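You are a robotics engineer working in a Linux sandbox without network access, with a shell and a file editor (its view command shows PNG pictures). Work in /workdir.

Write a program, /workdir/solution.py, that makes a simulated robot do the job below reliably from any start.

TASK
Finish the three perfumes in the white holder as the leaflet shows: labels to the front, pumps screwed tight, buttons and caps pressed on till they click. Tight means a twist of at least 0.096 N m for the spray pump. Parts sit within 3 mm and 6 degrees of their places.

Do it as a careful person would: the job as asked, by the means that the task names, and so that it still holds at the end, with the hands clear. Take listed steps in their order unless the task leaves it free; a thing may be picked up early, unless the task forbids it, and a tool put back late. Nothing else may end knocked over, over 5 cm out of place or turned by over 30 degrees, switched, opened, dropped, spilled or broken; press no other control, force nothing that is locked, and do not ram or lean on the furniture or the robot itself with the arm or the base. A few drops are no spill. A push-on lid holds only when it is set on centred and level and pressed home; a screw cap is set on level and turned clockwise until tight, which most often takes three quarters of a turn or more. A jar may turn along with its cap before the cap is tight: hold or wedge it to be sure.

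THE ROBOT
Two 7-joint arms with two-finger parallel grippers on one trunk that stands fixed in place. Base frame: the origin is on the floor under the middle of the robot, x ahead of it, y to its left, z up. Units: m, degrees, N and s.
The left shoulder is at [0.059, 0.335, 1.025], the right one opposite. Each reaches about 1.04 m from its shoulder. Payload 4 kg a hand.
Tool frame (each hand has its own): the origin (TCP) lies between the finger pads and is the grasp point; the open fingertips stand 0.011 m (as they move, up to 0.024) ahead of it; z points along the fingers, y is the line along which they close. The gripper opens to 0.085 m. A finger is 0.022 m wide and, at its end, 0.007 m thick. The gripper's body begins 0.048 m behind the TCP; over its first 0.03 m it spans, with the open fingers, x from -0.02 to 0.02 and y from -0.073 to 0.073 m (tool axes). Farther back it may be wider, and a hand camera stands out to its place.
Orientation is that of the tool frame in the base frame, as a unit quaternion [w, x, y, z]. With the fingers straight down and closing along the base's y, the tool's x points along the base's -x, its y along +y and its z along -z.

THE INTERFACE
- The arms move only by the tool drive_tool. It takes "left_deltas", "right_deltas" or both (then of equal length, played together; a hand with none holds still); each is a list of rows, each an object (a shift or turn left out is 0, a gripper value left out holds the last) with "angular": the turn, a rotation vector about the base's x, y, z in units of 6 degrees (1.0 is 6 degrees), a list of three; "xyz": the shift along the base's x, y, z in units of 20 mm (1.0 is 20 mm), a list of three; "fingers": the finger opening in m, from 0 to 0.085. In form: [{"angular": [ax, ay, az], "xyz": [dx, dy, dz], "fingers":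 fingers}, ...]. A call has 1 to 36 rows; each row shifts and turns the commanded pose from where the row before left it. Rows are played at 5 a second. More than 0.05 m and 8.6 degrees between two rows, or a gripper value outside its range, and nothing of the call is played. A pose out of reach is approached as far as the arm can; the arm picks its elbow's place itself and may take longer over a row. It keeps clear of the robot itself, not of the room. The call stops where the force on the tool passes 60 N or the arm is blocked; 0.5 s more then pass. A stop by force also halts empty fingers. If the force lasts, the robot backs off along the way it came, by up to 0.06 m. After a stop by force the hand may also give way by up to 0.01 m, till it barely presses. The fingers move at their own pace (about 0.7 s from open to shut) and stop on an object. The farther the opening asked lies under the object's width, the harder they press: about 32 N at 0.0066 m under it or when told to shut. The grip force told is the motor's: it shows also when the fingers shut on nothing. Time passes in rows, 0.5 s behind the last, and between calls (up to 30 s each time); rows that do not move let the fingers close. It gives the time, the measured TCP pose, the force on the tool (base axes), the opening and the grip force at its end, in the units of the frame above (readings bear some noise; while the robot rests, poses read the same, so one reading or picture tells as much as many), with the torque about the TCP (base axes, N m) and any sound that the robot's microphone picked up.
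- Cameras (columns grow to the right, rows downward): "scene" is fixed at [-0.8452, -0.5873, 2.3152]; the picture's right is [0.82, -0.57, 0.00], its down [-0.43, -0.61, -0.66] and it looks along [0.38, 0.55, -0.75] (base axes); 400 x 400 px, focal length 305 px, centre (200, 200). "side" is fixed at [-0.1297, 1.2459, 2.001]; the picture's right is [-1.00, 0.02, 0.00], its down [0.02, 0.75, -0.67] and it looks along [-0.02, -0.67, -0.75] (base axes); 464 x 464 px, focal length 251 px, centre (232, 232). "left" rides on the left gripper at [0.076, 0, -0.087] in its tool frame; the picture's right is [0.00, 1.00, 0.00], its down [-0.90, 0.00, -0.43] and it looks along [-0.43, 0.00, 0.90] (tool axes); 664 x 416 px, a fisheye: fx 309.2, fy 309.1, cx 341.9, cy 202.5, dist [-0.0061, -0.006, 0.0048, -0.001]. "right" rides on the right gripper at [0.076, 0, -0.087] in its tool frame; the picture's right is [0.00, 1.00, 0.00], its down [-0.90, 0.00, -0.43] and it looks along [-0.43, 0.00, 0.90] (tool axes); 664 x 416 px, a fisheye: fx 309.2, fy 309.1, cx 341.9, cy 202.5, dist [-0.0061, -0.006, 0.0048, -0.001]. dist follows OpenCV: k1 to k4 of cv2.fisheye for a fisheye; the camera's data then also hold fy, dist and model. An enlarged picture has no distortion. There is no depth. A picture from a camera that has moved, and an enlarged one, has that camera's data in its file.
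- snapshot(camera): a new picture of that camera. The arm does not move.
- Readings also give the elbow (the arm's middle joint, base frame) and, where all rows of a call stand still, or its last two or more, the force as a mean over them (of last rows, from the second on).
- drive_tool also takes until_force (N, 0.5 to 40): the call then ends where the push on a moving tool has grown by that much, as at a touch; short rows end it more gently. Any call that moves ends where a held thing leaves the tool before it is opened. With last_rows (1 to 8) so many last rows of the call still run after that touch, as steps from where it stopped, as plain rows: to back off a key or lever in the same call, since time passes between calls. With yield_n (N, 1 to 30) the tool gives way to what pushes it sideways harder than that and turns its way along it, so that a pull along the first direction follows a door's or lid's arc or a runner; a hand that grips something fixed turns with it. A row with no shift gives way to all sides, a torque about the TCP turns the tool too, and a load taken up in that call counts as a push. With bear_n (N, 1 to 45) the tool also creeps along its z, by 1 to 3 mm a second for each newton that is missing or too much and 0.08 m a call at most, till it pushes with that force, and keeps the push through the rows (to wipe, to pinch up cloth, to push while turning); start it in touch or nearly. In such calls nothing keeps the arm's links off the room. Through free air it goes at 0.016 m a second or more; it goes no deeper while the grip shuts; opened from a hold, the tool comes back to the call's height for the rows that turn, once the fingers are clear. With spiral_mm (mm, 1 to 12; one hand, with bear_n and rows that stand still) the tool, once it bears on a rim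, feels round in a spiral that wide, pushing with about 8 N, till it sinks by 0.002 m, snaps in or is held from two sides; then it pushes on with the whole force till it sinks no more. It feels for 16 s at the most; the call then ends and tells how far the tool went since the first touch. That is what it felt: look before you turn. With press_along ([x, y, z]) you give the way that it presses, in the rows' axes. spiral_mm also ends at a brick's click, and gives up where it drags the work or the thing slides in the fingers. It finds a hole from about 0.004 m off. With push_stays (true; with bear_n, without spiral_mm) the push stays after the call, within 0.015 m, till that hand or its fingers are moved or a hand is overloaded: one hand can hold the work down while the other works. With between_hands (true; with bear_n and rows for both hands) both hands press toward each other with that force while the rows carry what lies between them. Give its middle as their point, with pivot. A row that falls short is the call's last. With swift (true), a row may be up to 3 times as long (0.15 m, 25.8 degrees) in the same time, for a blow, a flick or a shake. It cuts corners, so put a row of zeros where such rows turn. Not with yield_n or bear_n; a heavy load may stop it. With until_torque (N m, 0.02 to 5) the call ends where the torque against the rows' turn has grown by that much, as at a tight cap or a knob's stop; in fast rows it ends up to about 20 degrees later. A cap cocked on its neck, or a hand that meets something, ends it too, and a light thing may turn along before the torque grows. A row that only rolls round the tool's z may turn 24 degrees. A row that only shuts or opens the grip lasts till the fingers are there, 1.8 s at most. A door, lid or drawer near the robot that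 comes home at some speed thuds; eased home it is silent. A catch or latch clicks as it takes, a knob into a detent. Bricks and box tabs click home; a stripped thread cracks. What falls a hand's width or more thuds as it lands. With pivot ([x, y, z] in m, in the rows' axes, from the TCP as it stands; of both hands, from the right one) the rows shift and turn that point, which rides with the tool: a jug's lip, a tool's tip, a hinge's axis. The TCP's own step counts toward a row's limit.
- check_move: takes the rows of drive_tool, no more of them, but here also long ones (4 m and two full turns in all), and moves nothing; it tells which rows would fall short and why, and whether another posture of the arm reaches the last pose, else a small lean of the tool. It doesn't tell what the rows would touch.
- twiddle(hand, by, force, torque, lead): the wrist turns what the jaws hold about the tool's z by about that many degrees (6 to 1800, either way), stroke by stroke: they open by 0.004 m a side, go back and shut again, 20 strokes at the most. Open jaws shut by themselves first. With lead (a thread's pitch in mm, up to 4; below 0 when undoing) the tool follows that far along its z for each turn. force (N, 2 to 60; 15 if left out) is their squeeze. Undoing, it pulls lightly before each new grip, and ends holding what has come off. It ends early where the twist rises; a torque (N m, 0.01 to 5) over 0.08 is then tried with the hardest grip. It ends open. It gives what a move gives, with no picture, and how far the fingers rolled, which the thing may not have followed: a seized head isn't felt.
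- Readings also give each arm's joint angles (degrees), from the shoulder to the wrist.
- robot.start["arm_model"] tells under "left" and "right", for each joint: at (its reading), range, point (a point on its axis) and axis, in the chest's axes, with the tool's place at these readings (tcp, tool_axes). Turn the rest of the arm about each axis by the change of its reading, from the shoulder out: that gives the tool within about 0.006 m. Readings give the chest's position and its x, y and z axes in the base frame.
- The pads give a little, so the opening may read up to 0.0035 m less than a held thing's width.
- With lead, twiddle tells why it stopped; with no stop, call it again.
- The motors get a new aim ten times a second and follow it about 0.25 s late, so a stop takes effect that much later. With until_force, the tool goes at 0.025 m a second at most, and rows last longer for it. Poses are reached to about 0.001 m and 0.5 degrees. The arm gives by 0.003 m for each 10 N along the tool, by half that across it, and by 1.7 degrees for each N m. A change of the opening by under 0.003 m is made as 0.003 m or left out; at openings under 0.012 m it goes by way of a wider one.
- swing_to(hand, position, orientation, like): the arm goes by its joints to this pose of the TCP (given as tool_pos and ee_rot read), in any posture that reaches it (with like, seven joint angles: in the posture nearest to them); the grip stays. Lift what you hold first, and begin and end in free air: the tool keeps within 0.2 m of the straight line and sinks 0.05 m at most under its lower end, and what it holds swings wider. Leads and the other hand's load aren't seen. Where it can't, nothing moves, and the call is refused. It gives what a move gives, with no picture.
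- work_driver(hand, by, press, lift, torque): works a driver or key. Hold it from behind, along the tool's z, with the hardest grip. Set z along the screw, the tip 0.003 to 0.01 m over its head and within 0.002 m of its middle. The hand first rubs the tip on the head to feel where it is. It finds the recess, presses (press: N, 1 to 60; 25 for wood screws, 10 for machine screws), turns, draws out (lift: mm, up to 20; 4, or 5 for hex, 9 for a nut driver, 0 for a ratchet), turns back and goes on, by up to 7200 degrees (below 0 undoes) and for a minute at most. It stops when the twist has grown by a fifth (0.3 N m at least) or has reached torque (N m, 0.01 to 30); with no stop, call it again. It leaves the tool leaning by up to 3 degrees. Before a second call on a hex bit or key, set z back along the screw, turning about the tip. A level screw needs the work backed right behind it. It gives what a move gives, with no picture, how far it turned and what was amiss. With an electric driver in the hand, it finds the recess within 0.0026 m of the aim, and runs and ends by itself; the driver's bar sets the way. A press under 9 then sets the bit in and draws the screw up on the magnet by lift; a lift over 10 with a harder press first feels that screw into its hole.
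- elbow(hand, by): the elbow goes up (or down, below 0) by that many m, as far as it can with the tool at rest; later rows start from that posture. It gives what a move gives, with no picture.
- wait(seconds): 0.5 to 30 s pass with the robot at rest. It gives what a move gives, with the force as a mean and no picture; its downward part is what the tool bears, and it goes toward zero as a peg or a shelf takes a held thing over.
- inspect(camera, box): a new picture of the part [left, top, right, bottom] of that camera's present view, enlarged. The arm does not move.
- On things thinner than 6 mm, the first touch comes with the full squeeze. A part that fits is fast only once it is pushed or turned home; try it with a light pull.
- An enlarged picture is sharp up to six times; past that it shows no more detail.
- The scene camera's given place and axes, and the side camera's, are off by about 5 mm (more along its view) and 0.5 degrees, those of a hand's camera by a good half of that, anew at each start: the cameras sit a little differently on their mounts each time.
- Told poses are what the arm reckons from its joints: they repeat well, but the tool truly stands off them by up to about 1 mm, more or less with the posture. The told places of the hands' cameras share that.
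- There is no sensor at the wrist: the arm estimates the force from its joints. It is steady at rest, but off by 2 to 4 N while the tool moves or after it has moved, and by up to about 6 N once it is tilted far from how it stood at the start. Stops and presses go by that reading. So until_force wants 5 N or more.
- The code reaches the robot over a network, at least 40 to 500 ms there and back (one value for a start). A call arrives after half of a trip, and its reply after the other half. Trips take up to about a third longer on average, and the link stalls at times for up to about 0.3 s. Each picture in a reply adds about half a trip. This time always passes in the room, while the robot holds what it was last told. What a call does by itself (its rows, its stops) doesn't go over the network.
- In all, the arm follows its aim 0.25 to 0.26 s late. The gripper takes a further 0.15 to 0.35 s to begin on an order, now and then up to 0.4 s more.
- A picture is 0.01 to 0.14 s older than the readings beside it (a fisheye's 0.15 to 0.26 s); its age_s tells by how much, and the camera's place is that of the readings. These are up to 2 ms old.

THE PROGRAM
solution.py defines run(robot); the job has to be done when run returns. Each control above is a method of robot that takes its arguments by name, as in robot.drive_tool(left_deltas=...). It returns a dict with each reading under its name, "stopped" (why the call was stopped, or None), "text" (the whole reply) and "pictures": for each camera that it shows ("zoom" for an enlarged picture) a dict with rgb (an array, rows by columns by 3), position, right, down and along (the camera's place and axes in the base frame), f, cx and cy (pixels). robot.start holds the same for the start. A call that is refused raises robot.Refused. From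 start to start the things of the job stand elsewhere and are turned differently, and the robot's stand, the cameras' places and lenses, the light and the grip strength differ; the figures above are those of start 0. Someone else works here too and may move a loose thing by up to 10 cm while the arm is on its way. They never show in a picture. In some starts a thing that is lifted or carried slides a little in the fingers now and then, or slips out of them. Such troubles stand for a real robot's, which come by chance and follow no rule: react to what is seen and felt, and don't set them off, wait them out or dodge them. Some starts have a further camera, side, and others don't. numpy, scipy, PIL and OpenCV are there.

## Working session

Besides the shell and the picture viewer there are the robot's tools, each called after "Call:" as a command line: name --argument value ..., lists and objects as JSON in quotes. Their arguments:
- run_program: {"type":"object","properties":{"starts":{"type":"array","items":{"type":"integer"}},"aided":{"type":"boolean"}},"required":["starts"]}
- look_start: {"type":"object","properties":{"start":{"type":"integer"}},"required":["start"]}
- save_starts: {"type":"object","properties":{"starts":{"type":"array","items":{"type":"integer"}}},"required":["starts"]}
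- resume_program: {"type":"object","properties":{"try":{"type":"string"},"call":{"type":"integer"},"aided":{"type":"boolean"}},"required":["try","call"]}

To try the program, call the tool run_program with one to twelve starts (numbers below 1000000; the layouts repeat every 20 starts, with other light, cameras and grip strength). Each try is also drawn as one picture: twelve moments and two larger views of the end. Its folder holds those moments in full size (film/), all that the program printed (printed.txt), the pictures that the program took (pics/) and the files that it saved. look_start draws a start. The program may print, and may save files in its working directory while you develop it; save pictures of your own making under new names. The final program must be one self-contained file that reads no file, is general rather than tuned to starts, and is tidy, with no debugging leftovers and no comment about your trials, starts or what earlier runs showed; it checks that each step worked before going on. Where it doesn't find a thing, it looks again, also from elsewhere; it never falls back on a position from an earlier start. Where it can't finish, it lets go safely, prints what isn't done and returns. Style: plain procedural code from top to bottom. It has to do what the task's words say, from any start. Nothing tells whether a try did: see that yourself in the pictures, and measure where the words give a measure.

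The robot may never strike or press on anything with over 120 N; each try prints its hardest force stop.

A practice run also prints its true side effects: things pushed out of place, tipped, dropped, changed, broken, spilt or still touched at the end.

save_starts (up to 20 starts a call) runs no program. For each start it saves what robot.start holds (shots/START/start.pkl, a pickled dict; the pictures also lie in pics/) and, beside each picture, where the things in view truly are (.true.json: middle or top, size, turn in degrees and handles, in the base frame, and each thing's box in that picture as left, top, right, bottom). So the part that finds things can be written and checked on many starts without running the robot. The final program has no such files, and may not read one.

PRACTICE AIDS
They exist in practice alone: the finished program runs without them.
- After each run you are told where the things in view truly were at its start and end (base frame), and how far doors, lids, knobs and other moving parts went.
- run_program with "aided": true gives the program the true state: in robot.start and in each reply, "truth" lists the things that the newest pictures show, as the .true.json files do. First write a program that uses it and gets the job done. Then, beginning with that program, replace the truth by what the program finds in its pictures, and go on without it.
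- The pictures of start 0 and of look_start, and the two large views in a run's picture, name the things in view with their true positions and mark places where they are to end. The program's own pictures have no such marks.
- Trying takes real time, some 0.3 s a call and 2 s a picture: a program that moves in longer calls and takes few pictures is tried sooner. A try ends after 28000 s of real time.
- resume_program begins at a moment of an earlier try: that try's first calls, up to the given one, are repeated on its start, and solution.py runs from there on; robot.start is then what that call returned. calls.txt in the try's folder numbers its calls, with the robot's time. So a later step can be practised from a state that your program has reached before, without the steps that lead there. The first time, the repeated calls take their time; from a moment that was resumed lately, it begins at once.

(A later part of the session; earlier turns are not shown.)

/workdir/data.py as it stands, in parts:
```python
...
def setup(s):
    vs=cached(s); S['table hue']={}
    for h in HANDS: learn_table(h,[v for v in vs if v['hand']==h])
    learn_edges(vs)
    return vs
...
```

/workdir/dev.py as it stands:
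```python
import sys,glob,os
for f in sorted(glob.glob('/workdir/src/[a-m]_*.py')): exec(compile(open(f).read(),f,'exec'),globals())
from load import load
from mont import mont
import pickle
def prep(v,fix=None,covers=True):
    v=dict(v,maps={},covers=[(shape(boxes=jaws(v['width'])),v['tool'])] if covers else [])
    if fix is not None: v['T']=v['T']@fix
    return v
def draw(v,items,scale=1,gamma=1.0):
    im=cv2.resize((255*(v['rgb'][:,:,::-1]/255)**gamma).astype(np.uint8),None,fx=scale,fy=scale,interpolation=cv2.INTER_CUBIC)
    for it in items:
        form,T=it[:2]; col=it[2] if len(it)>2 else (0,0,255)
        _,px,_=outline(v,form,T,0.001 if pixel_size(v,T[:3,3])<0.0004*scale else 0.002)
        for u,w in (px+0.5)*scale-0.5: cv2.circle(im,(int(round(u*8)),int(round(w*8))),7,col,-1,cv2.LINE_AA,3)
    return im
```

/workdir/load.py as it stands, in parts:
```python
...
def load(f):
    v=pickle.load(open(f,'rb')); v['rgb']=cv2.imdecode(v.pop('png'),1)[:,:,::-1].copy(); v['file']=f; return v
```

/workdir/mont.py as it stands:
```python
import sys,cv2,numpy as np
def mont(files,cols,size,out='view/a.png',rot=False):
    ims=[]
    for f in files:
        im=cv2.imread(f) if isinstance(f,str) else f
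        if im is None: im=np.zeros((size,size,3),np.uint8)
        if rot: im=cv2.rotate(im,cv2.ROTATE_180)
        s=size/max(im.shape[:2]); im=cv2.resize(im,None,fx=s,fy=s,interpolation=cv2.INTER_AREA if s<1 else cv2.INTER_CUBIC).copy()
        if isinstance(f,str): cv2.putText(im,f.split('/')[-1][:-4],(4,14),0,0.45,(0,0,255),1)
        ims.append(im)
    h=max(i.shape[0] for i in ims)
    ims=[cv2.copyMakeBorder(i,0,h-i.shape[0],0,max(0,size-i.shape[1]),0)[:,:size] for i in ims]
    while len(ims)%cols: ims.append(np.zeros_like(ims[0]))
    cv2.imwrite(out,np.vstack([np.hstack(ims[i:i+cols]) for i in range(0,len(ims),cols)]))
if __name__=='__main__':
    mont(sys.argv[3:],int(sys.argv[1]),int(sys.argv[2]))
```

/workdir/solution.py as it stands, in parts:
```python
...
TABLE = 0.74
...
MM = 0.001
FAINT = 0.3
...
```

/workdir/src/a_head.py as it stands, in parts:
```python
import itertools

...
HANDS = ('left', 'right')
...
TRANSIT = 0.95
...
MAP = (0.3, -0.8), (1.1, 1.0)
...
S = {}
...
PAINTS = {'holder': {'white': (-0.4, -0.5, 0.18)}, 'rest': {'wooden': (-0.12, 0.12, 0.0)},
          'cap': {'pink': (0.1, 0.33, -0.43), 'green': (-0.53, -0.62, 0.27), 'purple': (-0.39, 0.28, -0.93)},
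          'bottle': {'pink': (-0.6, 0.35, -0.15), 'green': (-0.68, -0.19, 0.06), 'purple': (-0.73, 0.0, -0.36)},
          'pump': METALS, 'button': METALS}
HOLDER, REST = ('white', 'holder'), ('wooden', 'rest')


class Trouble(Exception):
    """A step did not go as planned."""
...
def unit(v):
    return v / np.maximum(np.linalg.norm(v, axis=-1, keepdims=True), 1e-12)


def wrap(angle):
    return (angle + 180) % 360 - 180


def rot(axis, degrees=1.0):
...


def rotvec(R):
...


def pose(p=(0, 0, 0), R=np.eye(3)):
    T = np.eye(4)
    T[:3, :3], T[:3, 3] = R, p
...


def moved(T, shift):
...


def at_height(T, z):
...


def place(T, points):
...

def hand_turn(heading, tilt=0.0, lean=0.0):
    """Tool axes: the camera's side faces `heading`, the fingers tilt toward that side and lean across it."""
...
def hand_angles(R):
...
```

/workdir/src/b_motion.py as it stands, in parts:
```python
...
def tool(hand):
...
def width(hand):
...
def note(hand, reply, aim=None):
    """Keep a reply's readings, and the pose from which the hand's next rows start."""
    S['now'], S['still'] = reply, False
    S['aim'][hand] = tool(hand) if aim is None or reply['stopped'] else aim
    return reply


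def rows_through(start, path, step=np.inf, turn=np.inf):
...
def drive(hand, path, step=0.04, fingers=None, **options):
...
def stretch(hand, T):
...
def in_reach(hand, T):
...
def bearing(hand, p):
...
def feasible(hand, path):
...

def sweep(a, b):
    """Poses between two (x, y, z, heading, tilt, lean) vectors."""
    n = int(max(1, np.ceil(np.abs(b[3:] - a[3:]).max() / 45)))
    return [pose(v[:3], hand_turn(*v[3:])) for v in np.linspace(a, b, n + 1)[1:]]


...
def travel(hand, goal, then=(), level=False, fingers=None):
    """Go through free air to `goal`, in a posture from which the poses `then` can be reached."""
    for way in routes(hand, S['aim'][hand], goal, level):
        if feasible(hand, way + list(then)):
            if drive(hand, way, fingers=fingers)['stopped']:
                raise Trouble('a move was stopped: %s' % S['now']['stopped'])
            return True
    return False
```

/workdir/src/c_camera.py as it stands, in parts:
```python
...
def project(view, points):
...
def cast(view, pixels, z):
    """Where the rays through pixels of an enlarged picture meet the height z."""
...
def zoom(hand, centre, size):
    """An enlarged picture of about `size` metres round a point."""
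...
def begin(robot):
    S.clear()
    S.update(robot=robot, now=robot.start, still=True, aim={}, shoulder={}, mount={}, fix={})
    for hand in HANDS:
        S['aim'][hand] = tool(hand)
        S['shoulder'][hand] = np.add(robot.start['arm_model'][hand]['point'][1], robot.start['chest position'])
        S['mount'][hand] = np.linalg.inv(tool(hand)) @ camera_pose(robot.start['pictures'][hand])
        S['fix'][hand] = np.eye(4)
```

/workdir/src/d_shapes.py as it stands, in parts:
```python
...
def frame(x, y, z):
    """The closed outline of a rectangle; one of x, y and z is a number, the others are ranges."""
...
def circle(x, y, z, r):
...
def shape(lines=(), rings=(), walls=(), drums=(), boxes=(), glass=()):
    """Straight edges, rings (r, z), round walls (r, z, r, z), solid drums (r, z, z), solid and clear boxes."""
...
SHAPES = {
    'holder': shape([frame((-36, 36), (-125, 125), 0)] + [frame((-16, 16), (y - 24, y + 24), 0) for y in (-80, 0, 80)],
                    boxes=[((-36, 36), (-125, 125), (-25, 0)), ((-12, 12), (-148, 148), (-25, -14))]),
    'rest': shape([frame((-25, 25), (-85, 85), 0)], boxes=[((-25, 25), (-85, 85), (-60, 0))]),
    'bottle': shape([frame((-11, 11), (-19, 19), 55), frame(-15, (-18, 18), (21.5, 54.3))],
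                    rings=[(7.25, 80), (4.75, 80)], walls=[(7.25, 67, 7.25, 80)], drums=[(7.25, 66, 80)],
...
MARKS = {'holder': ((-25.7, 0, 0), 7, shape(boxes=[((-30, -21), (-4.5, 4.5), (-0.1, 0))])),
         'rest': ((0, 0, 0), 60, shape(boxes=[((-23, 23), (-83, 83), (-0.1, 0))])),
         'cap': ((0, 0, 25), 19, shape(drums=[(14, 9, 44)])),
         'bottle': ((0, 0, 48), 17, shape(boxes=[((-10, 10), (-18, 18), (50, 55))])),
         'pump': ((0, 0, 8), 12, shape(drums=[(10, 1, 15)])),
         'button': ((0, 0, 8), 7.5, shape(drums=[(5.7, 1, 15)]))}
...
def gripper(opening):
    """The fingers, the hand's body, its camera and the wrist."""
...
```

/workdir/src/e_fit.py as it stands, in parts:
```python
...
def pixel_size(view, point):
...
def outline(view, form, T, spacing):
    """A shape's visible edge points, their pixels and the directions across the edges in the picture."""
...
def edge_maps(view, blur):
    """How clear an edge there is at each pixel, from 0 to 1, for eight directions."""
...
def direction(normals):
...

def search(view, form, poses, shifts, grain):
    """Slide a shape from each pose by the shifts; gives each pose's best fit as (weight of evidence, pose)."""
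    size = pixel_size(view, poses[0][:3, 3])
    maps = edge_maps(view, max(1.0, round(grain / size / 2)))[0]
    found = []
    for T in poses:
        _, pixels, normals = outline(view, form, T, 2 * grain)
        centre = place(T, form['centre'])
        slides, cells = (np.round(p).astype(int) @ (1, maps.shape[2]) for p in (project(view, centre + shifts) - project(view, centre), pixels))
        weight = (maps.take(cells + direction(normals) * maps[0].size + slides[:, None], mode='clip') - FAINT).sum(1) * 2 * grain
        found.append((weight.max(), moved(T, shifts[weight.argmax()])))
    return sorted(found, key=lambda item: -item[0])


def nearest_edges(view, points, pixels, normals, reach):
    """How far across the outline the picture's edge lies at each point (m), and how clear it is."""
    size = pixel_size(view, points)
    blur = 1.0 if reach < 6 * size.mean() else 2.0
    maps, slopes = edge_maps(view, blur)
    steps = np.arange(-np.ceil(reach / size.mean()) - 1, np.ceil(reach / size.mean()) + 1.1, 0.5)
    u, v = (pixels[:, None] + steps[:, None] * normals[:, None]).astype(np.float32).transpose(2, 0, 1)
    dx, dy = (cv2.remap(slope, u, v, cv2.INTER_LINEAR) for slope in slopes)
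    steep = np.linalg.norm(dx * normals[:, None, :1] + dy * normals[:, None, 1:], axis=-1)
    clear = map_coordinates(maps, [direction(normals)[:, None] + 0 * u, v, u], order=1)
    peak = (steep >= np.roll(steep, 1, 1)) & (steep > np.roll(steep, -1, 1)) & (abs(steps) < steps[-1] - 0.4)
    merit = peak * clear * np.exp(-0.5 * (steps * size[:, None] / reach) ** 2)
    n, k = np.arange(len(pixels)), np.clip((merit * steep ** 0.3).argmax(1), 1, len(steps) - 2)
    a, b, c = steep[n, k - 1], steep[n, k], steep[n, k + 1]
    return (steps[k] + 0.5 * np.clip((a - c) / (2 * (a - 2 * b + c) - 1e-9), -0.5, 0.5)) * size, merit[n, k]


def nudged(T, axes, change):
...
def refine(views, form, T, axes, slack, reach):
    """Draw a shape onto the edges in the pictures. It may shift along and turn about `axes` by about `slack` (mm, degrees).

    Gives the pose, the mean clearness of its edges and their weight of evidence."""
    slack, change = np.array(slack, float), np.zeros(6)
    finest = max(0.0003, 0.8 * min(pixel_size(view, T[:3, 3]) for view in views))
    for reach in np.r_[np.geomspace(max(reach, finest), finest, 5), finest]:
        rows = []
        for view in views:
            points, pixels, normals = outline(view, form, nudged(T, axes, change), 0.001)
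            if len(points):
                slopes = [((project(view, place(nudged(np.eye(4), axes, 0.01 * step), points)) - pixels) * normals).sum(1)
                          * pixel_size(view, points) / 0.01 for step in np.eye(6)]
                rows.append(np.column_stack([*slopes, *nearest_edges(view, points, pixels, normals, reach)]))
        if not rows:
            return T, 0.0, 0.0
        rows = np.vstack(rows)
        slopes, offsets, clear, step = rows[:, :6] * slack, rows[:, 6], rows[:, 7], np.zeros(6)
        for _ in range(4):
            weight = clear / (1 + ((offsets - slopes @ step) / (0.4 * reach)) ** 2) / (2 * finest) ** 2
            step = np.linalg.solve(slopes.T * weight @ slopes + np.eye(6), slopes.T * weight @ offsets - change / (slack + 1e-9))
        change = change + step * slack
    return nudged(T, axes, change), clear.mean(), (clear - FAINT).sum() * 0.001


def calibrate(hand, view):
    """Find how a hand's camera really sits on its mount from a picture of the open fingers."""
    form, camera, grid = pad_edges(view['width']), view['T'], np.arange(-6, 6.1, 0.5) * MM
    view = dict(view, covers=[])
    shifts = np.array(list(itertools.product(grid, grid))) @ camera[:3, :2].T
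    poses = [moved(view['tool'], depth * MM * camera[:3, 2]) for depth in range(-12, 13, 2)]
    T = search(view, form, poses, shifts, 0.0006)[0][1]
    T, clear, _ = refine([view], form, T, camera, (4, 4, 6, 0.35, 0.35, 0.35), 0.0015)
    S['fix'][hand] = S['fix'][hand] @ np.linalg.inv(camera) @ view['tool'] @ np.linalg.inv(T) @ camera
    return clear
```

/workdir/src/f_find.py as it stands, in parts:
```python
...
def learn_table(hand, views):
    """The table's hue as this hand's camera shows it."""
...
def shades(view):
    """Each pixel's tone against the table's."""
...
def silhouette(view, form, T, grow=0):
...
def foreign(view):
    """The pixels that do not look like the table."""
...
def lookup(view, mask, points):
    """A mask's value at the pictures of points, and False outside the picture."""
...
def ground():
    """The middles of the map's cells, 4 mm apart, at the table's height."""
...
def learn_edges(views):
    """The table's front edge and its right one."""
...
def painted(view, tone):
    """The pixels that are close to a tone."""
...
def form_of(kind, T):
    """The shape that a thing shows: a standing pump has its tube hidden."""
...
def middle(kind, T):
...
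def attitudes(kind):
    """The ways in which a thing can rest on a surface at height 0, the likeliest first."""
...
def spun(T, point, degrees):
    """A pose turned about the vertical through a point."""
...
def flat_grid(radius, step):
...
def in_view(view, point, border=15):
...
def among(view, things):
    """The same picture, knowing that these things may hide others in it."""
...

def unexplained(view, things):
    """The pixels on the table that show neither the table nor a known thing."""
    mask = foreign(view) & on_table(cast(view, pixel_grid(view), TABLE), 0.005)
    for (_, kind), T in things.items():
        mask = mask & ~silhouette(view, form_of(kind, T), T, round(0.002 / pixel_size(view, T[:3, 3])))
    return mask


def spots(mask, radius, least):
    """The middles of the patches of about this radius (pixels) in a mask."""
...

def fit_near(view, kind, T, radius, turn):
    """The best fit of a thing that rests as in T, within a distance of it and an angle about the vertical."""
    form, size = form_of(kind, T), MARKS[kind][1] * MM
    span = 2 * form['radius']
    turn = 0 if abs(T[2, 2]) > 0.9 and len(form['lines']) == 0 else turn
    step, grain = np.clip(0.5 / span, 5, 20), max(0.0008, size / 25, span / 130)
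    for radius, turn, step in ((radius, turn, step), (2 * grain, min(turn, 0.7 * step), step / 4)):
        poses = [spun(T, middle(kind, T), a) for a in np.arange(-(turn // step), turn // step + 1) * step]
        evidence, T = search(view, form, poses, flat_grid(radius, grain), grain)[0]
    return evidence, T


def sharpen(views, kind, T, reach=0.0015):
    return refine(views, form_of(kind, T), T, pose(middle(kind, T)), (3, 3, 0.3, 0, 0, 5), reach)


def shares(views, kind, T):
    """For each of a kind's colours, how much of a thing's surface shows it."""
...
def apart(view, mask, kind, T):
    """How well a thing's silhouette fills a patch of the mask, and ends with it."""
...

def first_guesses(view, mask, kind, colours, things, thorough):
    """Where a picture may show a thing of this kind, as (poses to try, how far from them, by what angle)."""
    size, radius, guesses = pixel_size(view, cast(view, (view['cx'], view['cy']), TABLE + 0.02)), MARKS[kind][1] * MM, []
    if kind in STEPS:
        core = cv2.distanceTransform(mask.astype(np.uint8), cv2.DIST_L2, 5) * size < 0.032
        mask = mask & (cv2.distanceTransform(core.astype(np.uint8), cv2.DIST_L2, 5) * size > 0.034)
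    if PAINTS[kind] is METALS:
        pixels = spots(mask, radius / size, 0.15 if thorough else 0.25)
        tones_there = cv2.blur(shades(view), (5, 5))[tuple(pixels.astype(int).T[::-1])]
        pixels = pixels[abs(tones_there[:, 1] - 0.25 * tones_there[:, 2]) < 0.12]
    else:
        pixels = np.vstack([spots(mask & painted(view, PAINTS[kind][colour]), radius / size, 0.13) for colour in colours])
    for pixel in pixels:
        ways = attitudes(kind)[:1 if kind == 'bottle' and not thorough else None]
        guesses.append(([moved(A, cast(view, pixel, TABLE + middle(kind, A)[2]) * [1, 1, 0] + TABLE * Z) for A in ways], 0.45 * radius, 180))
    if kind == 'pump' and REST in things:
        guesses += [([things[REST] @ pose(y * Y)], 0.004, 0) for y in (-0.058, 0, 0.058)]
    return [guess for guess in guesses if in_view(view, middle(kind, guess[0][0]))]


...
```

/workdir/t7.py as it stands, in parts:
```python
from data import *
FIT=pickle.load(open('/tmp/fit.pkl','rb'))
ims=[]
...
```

View /workdir/view/a.png

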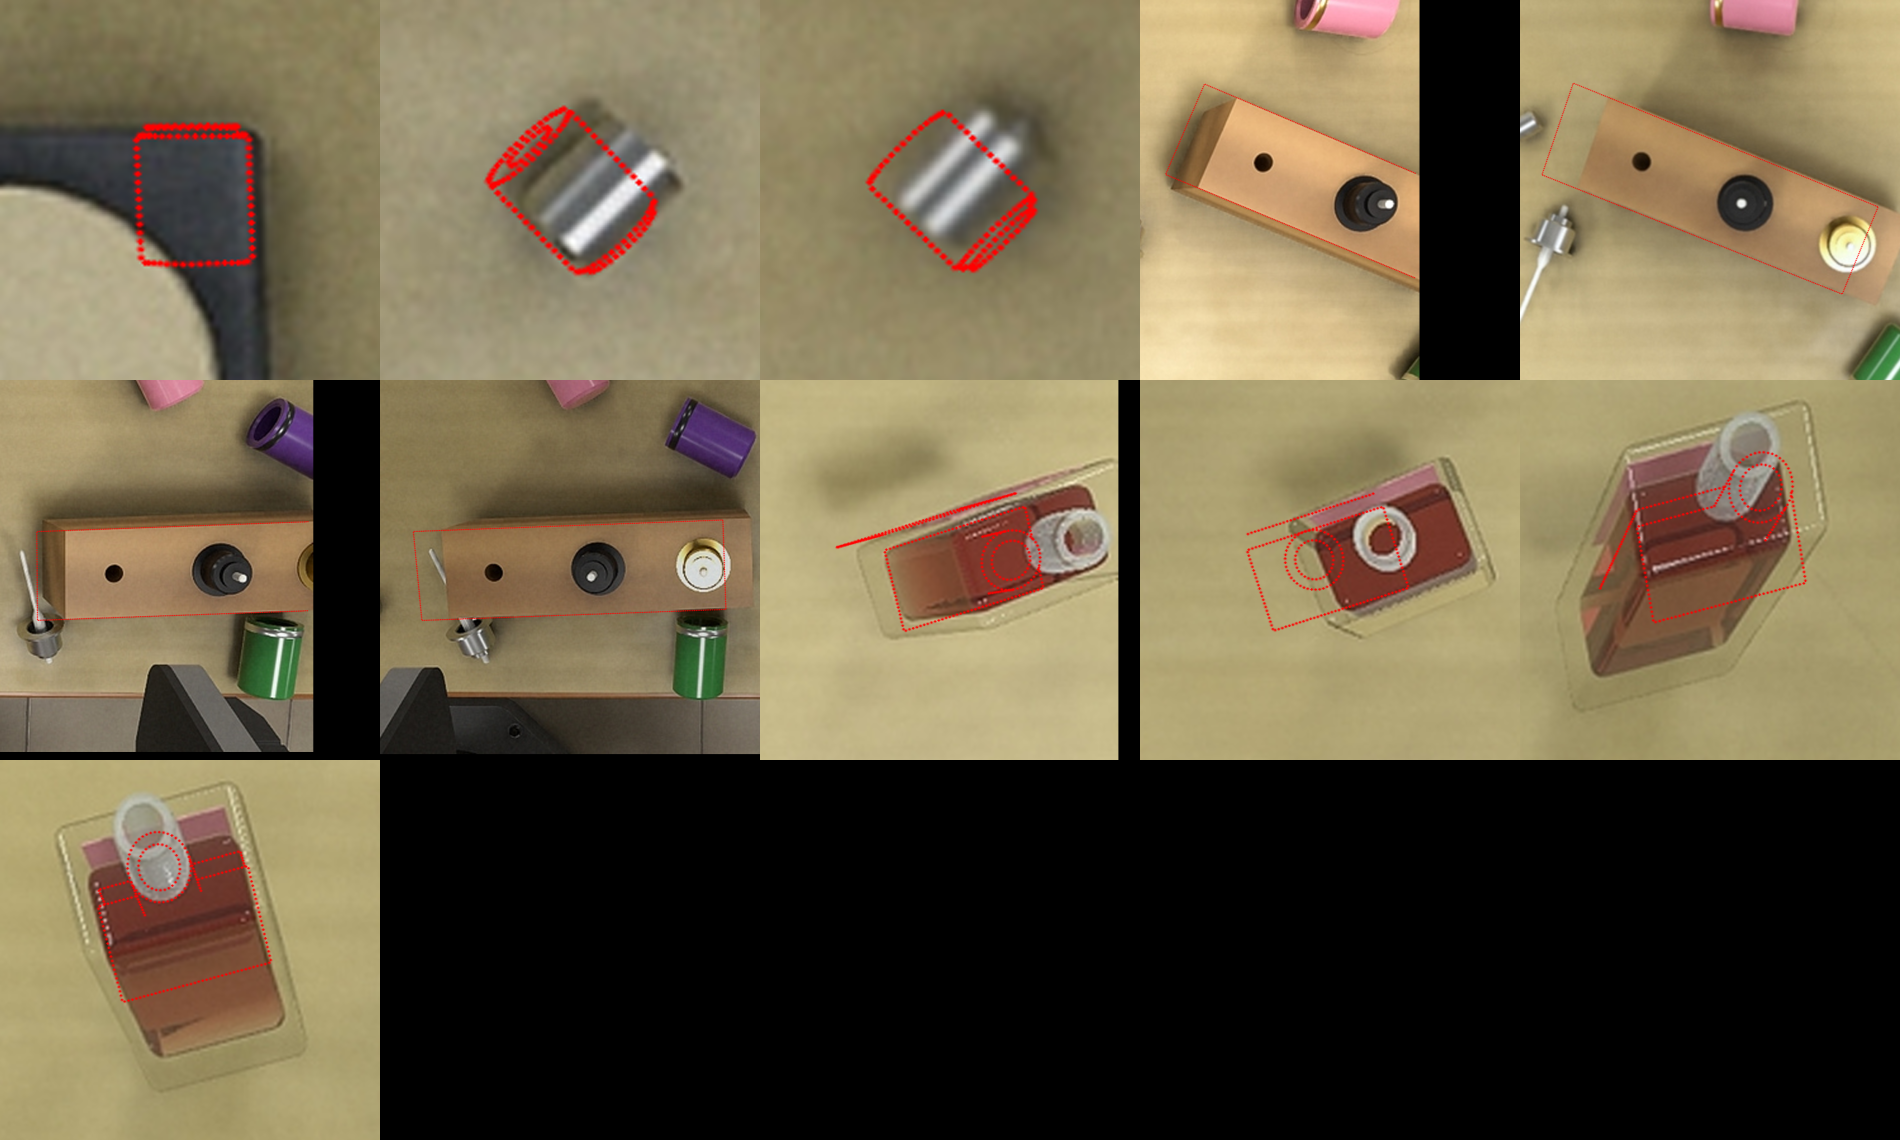

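```bash
cd /workdir && python3 - <<'EOF'
p='src/e_fit.py'; s=open(p).read()
a=s.index('def search('); b=s.index('def nearest_edges(')
s=s[:a]+'''def search(views, form, poses, shifts, grain):
    """Slide a shape from each pose by the shifts; gives the best fit as (weight of evidence, pose)."""
    found = []
    for T in poses:
        centre, weight = place(T, form['centre']), np.zeros(len(shifts))
        for view in views:
            maps = edge_maps(view, max(1.0, round(grain / pixel_size(view, poses[0][:3, 3]) / 2)))[0]
            _, pixels, normals = outline(view, form, T, 2 * grain)
            slides, cells = (np.round(p).astype(int) @ (1, maps.shape[2]) for p in (project(view, centre + shifts) - project(view, centre), pixels))
            weight += (maps.take(cells + direction(normals) * maps[0].size + slides[:, None], mode='clip') - FAINT).sum(1) * 2 * grain
        found.append((weight.max(), moved(T, shifts[weight.argmax()])))
    return max(found, key=lambda fit: fit[0])


'''+s[b:]
s=s.replace("T = search(view, form, poses, shifts, 0.0006)[0][1]","T = search([view], form, poses, shifts, 0.0006)[1]")
s=s.replace("return nudged(T, axes, change), clear.mean(), (clear - FAINT).sum() * 0.001","return nudged(T, axes, change), clear.sum() / (len(clear) + 5), (clear - FAINT).sum() * 0.001")
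open(p,'w').write(s)
p='src/d_shapes.py'; s=open(p).read()
s=s.replace("shape([frame((-25, 25), (-85, 85), 0)], boxes","shape([frame((-25, 25), (-85, 85), 0)] + [circle(0, y, 0, 4.5) for y in (-58, 0, 58)],\n                  boxes")
open(p,'w').write(s)
p='src/f_find.py'; s=open(p).read()
a=s.index('def fit_near('); b=s.index('def sharpen(')
s=s[:a]+'''def fit_near(views, kind, T, radius, turn):
    """The best fit of a thing that rests as in T, within a distance of it and an angle about the vertical."""
    form = form_of(kind, T)
    turn = 0 if abs(T[2, 2]) > 0.9 and not form['lines'] else turn
    step, grain = np.clip(0.25 / form['radius'], 5, 15), max(0.0008, radius / 14, form['radius'] / 70)
    for radius, turn, step in ((radius, turn, step), (2 * grain, min(turn, 0.7 * step), step / 4)):
        poses = [spun(T, middle(kind, T), a) for a in np.arange(-(turn // step), turn // step + 1) * step]
        evidence, T = search(views, form, poses, flat_grid(radius, grain), grain)
    return evidence, T


'''+s[b:]
a=s.index('def first_guesses(')
s=s[:a]+'''def first_guesses(view, mask, kind, colours, thorough):
    """The points at which a picture may show a thing of this kind."""
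    size = pixel_size(view, cast(view, (view['cx'], view['cy']), TABLE + 0.02))
    radius = MARKS[kind][1] * MM / size
    if PAINTS[kind] is METALS:
        _, labels, stats, _ = cv2.connectedComponentsWithStats(mask.astype(np.uint8))
        pixels = spots(mask & (thorough | (stats[labels, cv2.CC_STAT_AREA] * size ** 2 < 0.0016)), radius, 0.15 if thorough else 0.24)
        there = cv2.blur(shades(view), (5, 5))[tuple(pixels.astype(int).T[::-1])]
        pixels = pixels[abs(there[:, 1] - 0.25 * there[:, 2]) < 0.12]
    else:
        pixels = np.vstack([spots(mask & painted(view, PAINTS[kind][colour]), radius, 0.13) for colour in colours])
    return list(cast(view, pixels, TABLE + middle(kind, attitudes(kind)[0])[2]))


def candidates(views, kind, colours, things, thorough):
    """Places where the pictures show a thing of this kind, as (merit, pose), the best first."""
    masks, size = [unexplained(view, things) for view in views], MARKS[kind][1] * MM
    points = [p for view, mask in zip(views, masks) for p in first_guesses(view, mask, kind, colours, thorough)]
    ways = attitudes(kind)[:1 if kind == 'bottle' and not thorough else None]
    guesses = [([moved(A, [*p[:2], TABLE]) for A in ways], 0.85 * size, 180) for n, p in enumerate(points)
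               if all(np.linalg.norm(p - q) > 0.4 * size for q in points[:n])]
    if kind == 'pump' and REST in things:
        guesses += [([things[REST] @ pose(y * Y)], 0.004, 0) for y in (-0.058, 0, 0.058)]
    found = []
    for poses, radius, turn in guesses:
        seen = [n for n, view in enumerate(views) if in_view(view, middle(kind, poses[0]))]
        if seen:
            T = max((fit_near([views[n] for n in seen], kind, T, radius, turn) for T in poses), key=lambda fit: fit[0])[1]
            fits = [sharpen([views[n]], kind, fit_near([views[n]], kind, T, 0.003, 0)[1]) for n in seen]
            merits = [(clear, apart(views[n], masks[n], kind, there)) for n, (there, clear, _) in zip(seen, fits) if clear]
            if merits:
                found.append((np.mean(merits, 0).sum(), max(fits, key=lambda fit: fit[2])[0], *np.mean(merits, 0)))
    found.sort(key=lambda fit: -fit[0])
    return [fit for n, fit in enumerate(found)
            if all(np.linalg.norm(middle(kind, fit[1]) - middle(kind, other[1])) > 1.4 * size for other in found[:n])]
'''
open(p,'w').write(s)
EOF
cat > t5.py <<'EOF'
from data import *
import time
np.set_printoptions(precision=2,suppress=True,linewidth=200)
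FIT=pickle.load(open('/tmp/fit.pkl','rb'))
for s in [int(a) for a in sys.argv[1:]]:
    vs=setup(s); things={}; t=time.time(); line=[]
    for kind in PAINTS:
        views=[among(v,things) for v in vs]
        c=candidates(views,kind,list(PAINTS[kind]),things,False)
        out=[]; n=len(PAINTS[kind]); bad=''
        for i,(ev,T,cl,al) in enumerate(c[:n]):
            tr=[U for k,U in FIT[s] if k.replace('collar','pump')==kind]
            if tr:
                U=min(tr,key=lambda U:np.linalg.norm(middle(kind,U)-middle(kind,T)))
                ax=0 if kind in('bottle','rest') else 2
                d=1000*np.linalg.norm(middle(kind,U)-middle(kind,T)); a=np.degrees(np.arccos(np.clip(U[:3,ax]@T[:3,ax],-1,1)))
                if kind in('rest','button'): a=min(a,180-a)
                if d>3.5 or a>8: bad+=' [%.2f %.0fmm %.0fdeg]'%(ev,d,a)
            things[(i,kind) if kind not in('holder','rest') else (list(PAINTS[kind])[0],kind)]=T
        line.append('%s %.2f|%s%s'%(kind,c[n-1][0] if len(c)>=n else -1,'%.2f'%c[n][0] if len(c)>n else '-',bad))
    print(s,'%.0fs'%(time.time()-t),'  '.join(line))
EOF
(python3 t5.py 0 1 2 3 4 5 > /tmp/a.txt &  python3 t5.py 6 7 8 9 10 13 16 > /tmp/b.txt; wait); cat /tmp/a.txt /tmp/b.txt
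```

```text
0 9s holder 1.06|0.36  rest 0.80|-  cap 0.87|0.46  bottle 0.96|0.39 [1.02 0mm 179deg]  pump 0.81|0.60  button 0.82|0.39
1 10s holder 1.22|0.45  rest 0.84|-  cap 0.88|-0.22  bottle 0.99|0.40  pump 0.80|0.54  button 0.65|0.29 [0.65 4mm 85deg]
2 13s holder 1.17|0.48  rest 1.09|-  cap 0.91|0.49  bottle 0.99|0.38  pump 0.85|0.59  button 0.85|0.64
3 9s holder 1.23|0.51  rest 1.09|-  cap 0.82|-  bottle 0.76|0.41  pump 0.86|0.59  button 0.65|0.54 [0.65 682mm 80deg]
4 10s holder 1.10|0.53  rest 0.91|-  cap 0.91|0.47 [1.03 7mm 92deg] [0.96 4mm 0deg]  bottle 0.87|0.45  pump 0.88|0.58  button 0.59|0.30 [0.59 1mm 84deg]
5 17s holder 1.24|0.39  rest 1.01|-  cap 0.86|-0.35  bottle 0.95|0.49  pump 0.85|0.58  button 0.93|0.34
6 13s holder 1.19|0.43  rest 0.93|-  cap 0.88|-0.21  bottle 1.01|0.46  pump 0.79|0.59  button 0.84|0.31
7 13s holder 1.21|0.29  rest 1.02|-  cap 0.92|0.50  bottle 0.90|0.39  pump 0.89|0.46  button 0.67|0.29
8 11s holder 1.11|0.26  rest 1.00|-  cap 0.87|-0.27  bottle 0.92|0.41  pump 0.79|0.58  button 0.69|0.57
9 9s holder 1.15|0.44  rest 0.95|-  cap 0.83|-0.25 [0.98 4mm 1deg]  bottle 0.92|0.44  pump 0.81|0.57  button 0.82|0.29
10 10s holder 1.22|0.29  rest 0.91|-  cap 0.87|-0.05  bottle 0.86|0.52  pump 0.97|0.82 [1.23 1008mm 64deg]  button 0.60|0.51 [0.60 3mm 84deg]
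13 9s holder 1.26|0.44  rest 1.09|-  cap 0.89|0.41  bottle 0.97|0.26  pump 0.78|0.58  button 0.44|0.43 [0.44 7mm 89deg]
16 13s holder 1.26|0.52  rest 1.01|-  cap 0.88|-0.03  bottle 0.71|0.39 [0.71 7mm 5deg]  pump 0.86|0.58  button 0.80|0.57
```

```bash
cd /workdir && python3 - <<'EOF'
p='src/b_motion.py'; s=open(p).read()
s=s[:s.index('def sweep(a, b):')].rstrip()+'\n'
s=s.replace('''    S['now'], S['still'] = reply, False
''','''    S['now'], S['still'] = reply, False
    S['heard'] += str(reply.get('heard') or '')
''')
open(p,'w').write(s)
p='src/c_camera.py'; s=open(p).read()
s=s.replace("S.update(robot=robot, now=robot.start, still=True, aim={}, shoulder={}, mount={}, fix={})",
"S.update(robot=robot, now=robot.start, still=True, heard='', aim={}, shoulder={}, mount={}, fix={}, hue={},\n             things={}, fitted=set(), held=None, out=set(HANDS), clutter=np.zeros(ground().shape[:2], np.uint16))")
open(p,'w').write(s)
for p in ('src/f_find.py','data.py'):
    s=open(p).read().replace("S['table hue']","S['hue']")
    s=s.replace('''    for (_, kind), T in things.items():
        mask = mask & ~silhouette(view, form_of(kind, T), T, round(0.002 / pixel_size(view, T[:3, 3])))
    return mask''','''    for form, T in view['covers'][:1] + [(form_of(kind, T), T) for (_, kind), T in things.items()]:
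        if in_view(view, T[:3, 3], -400):
            mask = mask & ~silhouette(view, form, T, round(rim / pixel_size(view, T[:3, 3])))
    return mask''').replace("def unexplained(view, things):","def unexplained(view, things, rim=0.002):")
    s=s.replace("if in_view(view, middle(kind, poses[0]))]","if in_view(view, middle(kind, poses[0]), min(size, 0.015) / pixel_size(view, poses[0][:3, 3]) + 8)]")
    s=s.replace(", *np.mean(merits, 0)))","))") if p!='data.py' else s
    open(p,'w').write(s)
EOF
cat >> src/f_find.py <<'EOF'


def identify(views, things, wanted, thorough):
    """Add to `things` those of the wanted ones that the pictures show; the large kinds come first."""
    for kind in PAINTS:
        colours = [colour for colour, other in wanted if other == kind and (colour, kind) not in things]
        if colours:
            seen = [among(view, things) for view in views]
            found = [(merit, T) for merit, T in candidates(seen, kind, colours, things, thorough) if merit > SURE[kind]]
            worth = np.zeros((len(colours), len(found) + len(colours)))
            for n, (merit, T) in enumerate(found):
                share = shares([view for view in views if in_view(view, middle(kind, T))], kind, T)
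                worth[:, n] = [merit + share[colour] if share[colour] > 0.12 else -1 for colour in colours]
            for row, n in zip(*linear_sum_assignment(worth, maximize=True)):
                if n < len(found):
                    things[colours[row], kind] = found[n][1]
EOF
python3 - <<'EOF'
p='/workdir/src/a_head.py'; s=open(p).read()
s=s.replace("HOLDER, REST = ('white', 'holder'), ('wooden', 'rest')\n","""HOLDER, REST = ('white', 'holder'), ('wooden', 'rest')
SURE = {'holder': 0.85, 'rest': 0.65, 'cap': 0.65, 'bottle': 0.6, 'pump': 0.66, 'button': 0.4}
MARGINS = (1, 3, 5, 8)
""")
open(p,'w').write(s)
EOF
cat > src/g_clear.py <<'EOF'


# ------------------------------------------------------------- keeping clear
# What stands on the table is kept as a map of heights in mm, with cells of 1 mm.

def map_clutter(views, things):
    """Map all that is not part of the job: low things near the robot, boards that lean back farther off."""
    cells = ground()
    bare = np.any([lookup(view, ~foreign(view), cells) for view in views], 0)
    other = np.any([lookup(view, unexplained(view, things, 0.005), cells) for view in views] + [cells[..., 0] > 0.97], 0) & ~bare
    other = cv2.morphologyEx(other.astype(np.uint8), cv2.MORPH_OPEN, np.ones((3, 3)))
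    other = cv2.morphologyEx(other, cv2.MORPH_CLOSE, np.ones((3, 3))) > 0
    depth = np.arange(len(cells))[:, None] * 4
    depth = cv2.dilate((depth - np.maximum.accumulate(depth * ~other)).astype(np.uint16), np.ones((1, 11)))
    S['clutter'] = (other * np.clip(2 * depth * (cells[..., 0] > 0.76), 50, 280)).astype(np.uint16)


def cell(points):
    return ((np.asarray(points)[..., :2] - MAP[0]) / MM).astype(int)


def skylines(without=()):
    """The map of heights, grown by each of the margins."""
    top = np.kron(S['clutter'], np.ones((4, 4), np.uint16))
    solids = [place(T, hull) for key, T in S['things'].items() if key not in without for hull in form_of(key[1], T)['hulls']]
    for solid in sorted(solids, key=lambda solid: solid[:, 2].max()):
        cv2.fillConvexPoly(top, cv2.convexHull(cell(solid)[:, ::-1].astype(np.int32)), round((solid[:, 2].max() - TABLE) / MM))
    return [cv2.dilate(top + (top > 0) * np.uint16(m), cv2.getStructuringElement(cv2.MORPH_ELLIPSE, (2 * m + 1,) * 2)) for m in MARGINS]


def above(skyline, points):
    """How far the points lie above the map."""
    i, j = np.moveaxis(cell(points), -1, 0)
    return points[..., 2] - TABLE - MM * skyline[i.clip(0, skyline.shape[0] - 1), j.clip(0, skyline.shape[1] - 1)]


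def room(maps, points):
    """The widest margin (mm) by which the points are clear of everything, or 0."""
    if points[:, 2].min() < TABLE + 0.001:
        return 0
    return next((m for m, skyline in zip(MARGINS[::-1], maps[::-1]) if above(skyline, points).min() > 0), 0)


def skin(box, spacing):
    sides = [np.linspace(a, b, 2 + int((b - a) / spacing)) for a, b in box]
    points = np.stack(np.meshgrid(*sides), -1).reshape(-1, 3)
    return points[((points == box[:, 0]) | (points == box[:, 1])).any(1)]


@functools.cache
def hand_points(opening):
    """Points all over the hand; its body gets some room to spare."""
    boxes = gripper(opening)['boxes']
    return np.vstack([skin(box, 0.004) for box in boxes[:4]] + [skin(box, 0.007) for box in boxes[4:6]]
                     + [skin(box + [-0.005, 0.005], 0.012) for box in boxes[6:]])


def part_points(kind, hold):
    """Points all over a part in the hand."""
    return place(hold, np.vstack([skin(np.column_stack([hull.min(0), hull.max(0)]), 0.006) for hull in SHAPES[kind]['hulls']]))


def sweep(a, b):
    """Poses between two (x, y, z, heading, tilt, lean) vectors."""
    n = int(max(1, np.ceil(np.abs(b[3:] - a[3:]).max() / 45)))
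    return [pose(v[:3], hand_turn(*v[3:])) for v in np.linspace(a, b, n + 1)[1:]]


def twist(hand, T):
    """How far the hand's heading is from the middle of the wrist's range."""
    return wrap(hand_angles(T[:3, :3])[0] - bearing(hand, T[:3, 3]))


def ways(hand, start, goal, maps, points, loaded):
    """Paths that go straight up, across and straight down. A loaded hand stays low and over the table."""
    a, b = (np.r_[T[:3, 3], hand_angles(T[:3, :3])] for T in (start, goal))
    turn = twist(hand, goal) + bearing(hand, b[:3]) - twist(hand, start) - bearing(hand, a[:3])
    outward = ((a[:3] + b[:3]) / 2 - S['shoulder'][hand]) * [1, 1, 0]
    halfway = S['shoulder'][hand] + unit(outward) * np.clip(np.linalg.norm(outward), 0.48, 0.56)
    halfway[0] = max(halfway[0], S['edges'][0] + 0.06 if loaded else 0)
    for turn in [turn, turn - 360 * np.sign(turn)][:1 + (abs(turn) > 20)]:
        b[3] = a[3] + turn
        for direct in (True, False):
            for z in np.arange(TABLE if loaded else TRANSIT, 1.15, 0.012):
                first, last = (np.r_[v[:2], max(v[2], z), v[3:]] for v in (a, b))
                stops = [np.r_[halfway[:2], (first[2] + last[2]) / 2, v[3], (a[4:] + b[4:]) / 2 * loaded] for v in (a, b)]
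                stops = [first, last] if direct else [first, *stops, last]
                across = [at_height(start, first[2])] + [T for u, v in zip(stops, stops[1:]) for T in sweep(u, v)]
                steps = [across[0]] + [T for _, T in rows_through(across[0], across[1:], 0.012, 5)]
                if not all(0.26 < stretch(hand, T) < 0.731 for T in steps[1:]):
                    continue
                if all(above(maps[-1], place(T, points)).min() > 0.008 for T in steps):
                    yield across + [goal]
                    break


def travel(hand, goal, then=(), fingers=None):
    """Go through free air to `goal`, in a posture from which the poses `then` can be reached."""
    loaded = S['held'] is not None
    points = hand_points(round(max(width(hand), fingers or 0), 3))
    if loaded:
        points = np.vstack([points, part_points(S['held'][0][1], S['held'][1])])
    for way in ways(hand, S['aim'][hand], goal, skylines(), points, loaded):
        if feasible(hand, way + list(then)):
            for leg, opening in ((way[:1], None), (way[1:-1], fingers), (way[-1:], None)):
                if opening or any(not np.allclose(T, S['aim'][hand], atol=3e-4) for T in leg):
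                    if drive(hand, leg, 0.025 if loaded else 0.04, opening)['stopped']:
                        raise Trouble('a move was stopped: %s' % S['now']['stopped'])
            return True
    return False


def park(hand):
    """Take a hand out of the other's way."""
    goal = pose((0.46, 0.52 * np.sign(S['shoulder'][hand][1]), 1.05), hand_turn(0))
    if hand in S['out'] and not travel(hand, goal):
        raise Trouble('the %s hand cannot be moved aside' % hand)
    S['out'].discard(hand)


def use(hand):
    park(HANDS[1 - HANDS.index(hand)])
    S['out'].add(hand)


def strain(hand, T):
    """How awkward a pose is for an arm; infinite if it is out of reach."""
    if not in_reach(hand, T):
        return np.inf
    return (max(0, stretch(hand, T) - 0.66) / 0.06) ** 2 + (abs(twist(hand, T)) / 150) ** 4
EOF
cat > src/h_look.py <<'EOF'


# ------------------------------------------------------------------ looking

def tiles(shift):
    """Pictures of the whole table from above."""
    views = []
    for hand, row in (('left', (0.66, 0.44, 0.22, 0.0)), ('right', (-0.22, -0.44))):
        use(hand)
        for y in row:
            spot = np.array([0.575, y, 1.09]) + shift
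            if travel(hand, pose(spot, hand_turn(0, 17)), fingers=0.085):
                if hand not in S['calibrated']:
                    S['tag'] = 'finger'
                    if calibrate(hand, zoom(hand, place(tool(hand), 0.005 * Z), 0.12)) > 0.6:
                        S['calibrated'].add(hand)
                S['tag'] = 'tile'
                views.append(zoom(hand, np.array([0.68, spot[1], TABLE]), 0.44))
    return views


def survey(shift=(0, 0, 0)):
    """Find every thing that is not yet in its place, and map the rest of the table."""
    views = tiles(shift)
    if not S['hue']:
        for hand in HANDS:
            learn_table(hand, [view for view in views if view['hand'] == hand])
        learn_edges(views)
    things = {key: T for key, T in S['things'].items() if key in S['fitted']}
    wanted = [(colour, kind) for kind in PAINTS for colour in PAINTS[kind]]
    for thorough in (False, True):
        identify(views, things, wanted, thorough)
    map_clutter(views, things)
    S['things'] = things


def peer(point, sides, slant, size, without=()):
    """A close picture of a point from one of the sides (compass angles, the best first), slanted from the vertical."""
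    maps, options = skylines(without), []
    for rank, side in enumerate(sides):
        eye = point + rot(Z, side) @ (np.tan(np.radians(slant)), 0, 1) * (1.03 - point[2])
        hiding = 3 * (above(maps[1], np.linspace(point, eye, 100)[2:]).min() < 0)
        for hand, heading, tilt in itertools.product(HANDS, range(0, 360, 30), (0, 20, 40)):
            R = hand_turn(heading, tilt)
            T = pose(eye - R @ S['mount'][hand][:3, 3], R)
            right, down, ahead = (point - eye) @ (T @ S['mount'][hand])[:3, :3]
            if -0.45 * ahead < down < 0.05 * ahead and abs(right) < 0.6 * ahead and in_reach(hand, T):
                effort = np.linalg.norm(rotvec(R @ tool(hand)[:3, :3].T)) / 180 + 0.5 * (hand not in S['out'])
                options.append((hiding + 0.3 * (rank // 2) + strain(hand, T) + effort, hand, T))
    for _, hand, T in sorted(options, key=lambda option: option[0])[:12]:
        use(hand)
        if travel(hand, T):
            return zoom(hand, point, size)
    raise Trouble('there is no way to look closely')
EOF
sed -i 's/^import itertools/import functools\nimport itertools/' src/a_head.py
sed -i "s/things={}, fitted=set(), held=None,/calibrated=set(), edges=(0.5, -1.0), things={}, fitted=set(), held=None,\n            /" src/c_camera.py
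cat > t8.py <<'EOF'
from data import *
import time
FIT=pickle.load(open('/tmp/fit.pkl','rb'))
ims=[]
for s in [int(a) for a in sys.argv[1:]]:
    vs=setup(s); things={}; t=time.time()
    wanted = [(colour, kind) for kind in PAINTS for colour in PAINTS[kind]]
    identify(vs,things,wanted,False); n=len(things); identify(vs,things,wanted,True)
    map_clutter(vs,things); S['things']=things; t1=time.time(); maps=skylines(); t2=time.time()
    bad=[]
    for (c,kind),T in things.items():
        tr=[U for k,U in FIT[s] if k.replace('collar','pump')==kind]
        if tr:
            d=min(np.linalg.norm(middle(kind,U)-middle(kind,T)) for U in tr)*1000
            if d>5: bad.append((c,kind,round(d)))
    print(s,n,len(things),'%.0fs %.2fs'%(t1-t,t2-t1),bad)
    pickle.dump({k:S[k] for k in('things','clutter','edges','hue')},open(f'/tmp/world{s}.pkl','wb'))
    im=cv2.applyColorMap(np.clip(np.sqrt(maps[0])*15,0,255).astype(np.uint8),cv2.COLORMAP_TURBO)[100:750,250:][::-1,::-1]
    im=np.ascontiguousarray(im)
    for (c,kind),T in things.items():
        i,j=cell(middle(kind,T)); cv2.putText(im,c[:2],(int(im.shape[1]-(j-250))+10,int(750-i)-10),0,0.7,(255,255,255),2)
    cv2.imwrite(f'/tmp/map{s}.png',im)
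EOF
(python3 t8.py 0 1 2 3 4 5 > /tmp/a.txt &  python3 t8.py 6 7 8 9 10 13 16 > /tmp/b.txt; wait); cat /tmp/a.txt /tmp/b.txt; python3 mont.py 2 900 /tmp/map{1,3,4,5,10,16}.png
```

```text
0 14 14 8s 0.02s []
1 14 14 9s 0.02s []
2 13 13 19s 0.02s []
3 14 14 9s 0.02s [('green', 'button', 6)]
4 14 14 10s 0.02s [('pink', 'cap', 7)]
5 14 14 15s 0.02s []
6 14 14 12s 0.02s []
7 14 14 11s 0.02s []
8 14 14 10s 0.02s []
9 14 14 10s 0.02s []
10 13 13 13s 0.02s []
13 14 14 9s 0.02s [('green', 'button', 419)]
16 14 14 9s 0.02s [('pink', 'bottle', 7)]
```

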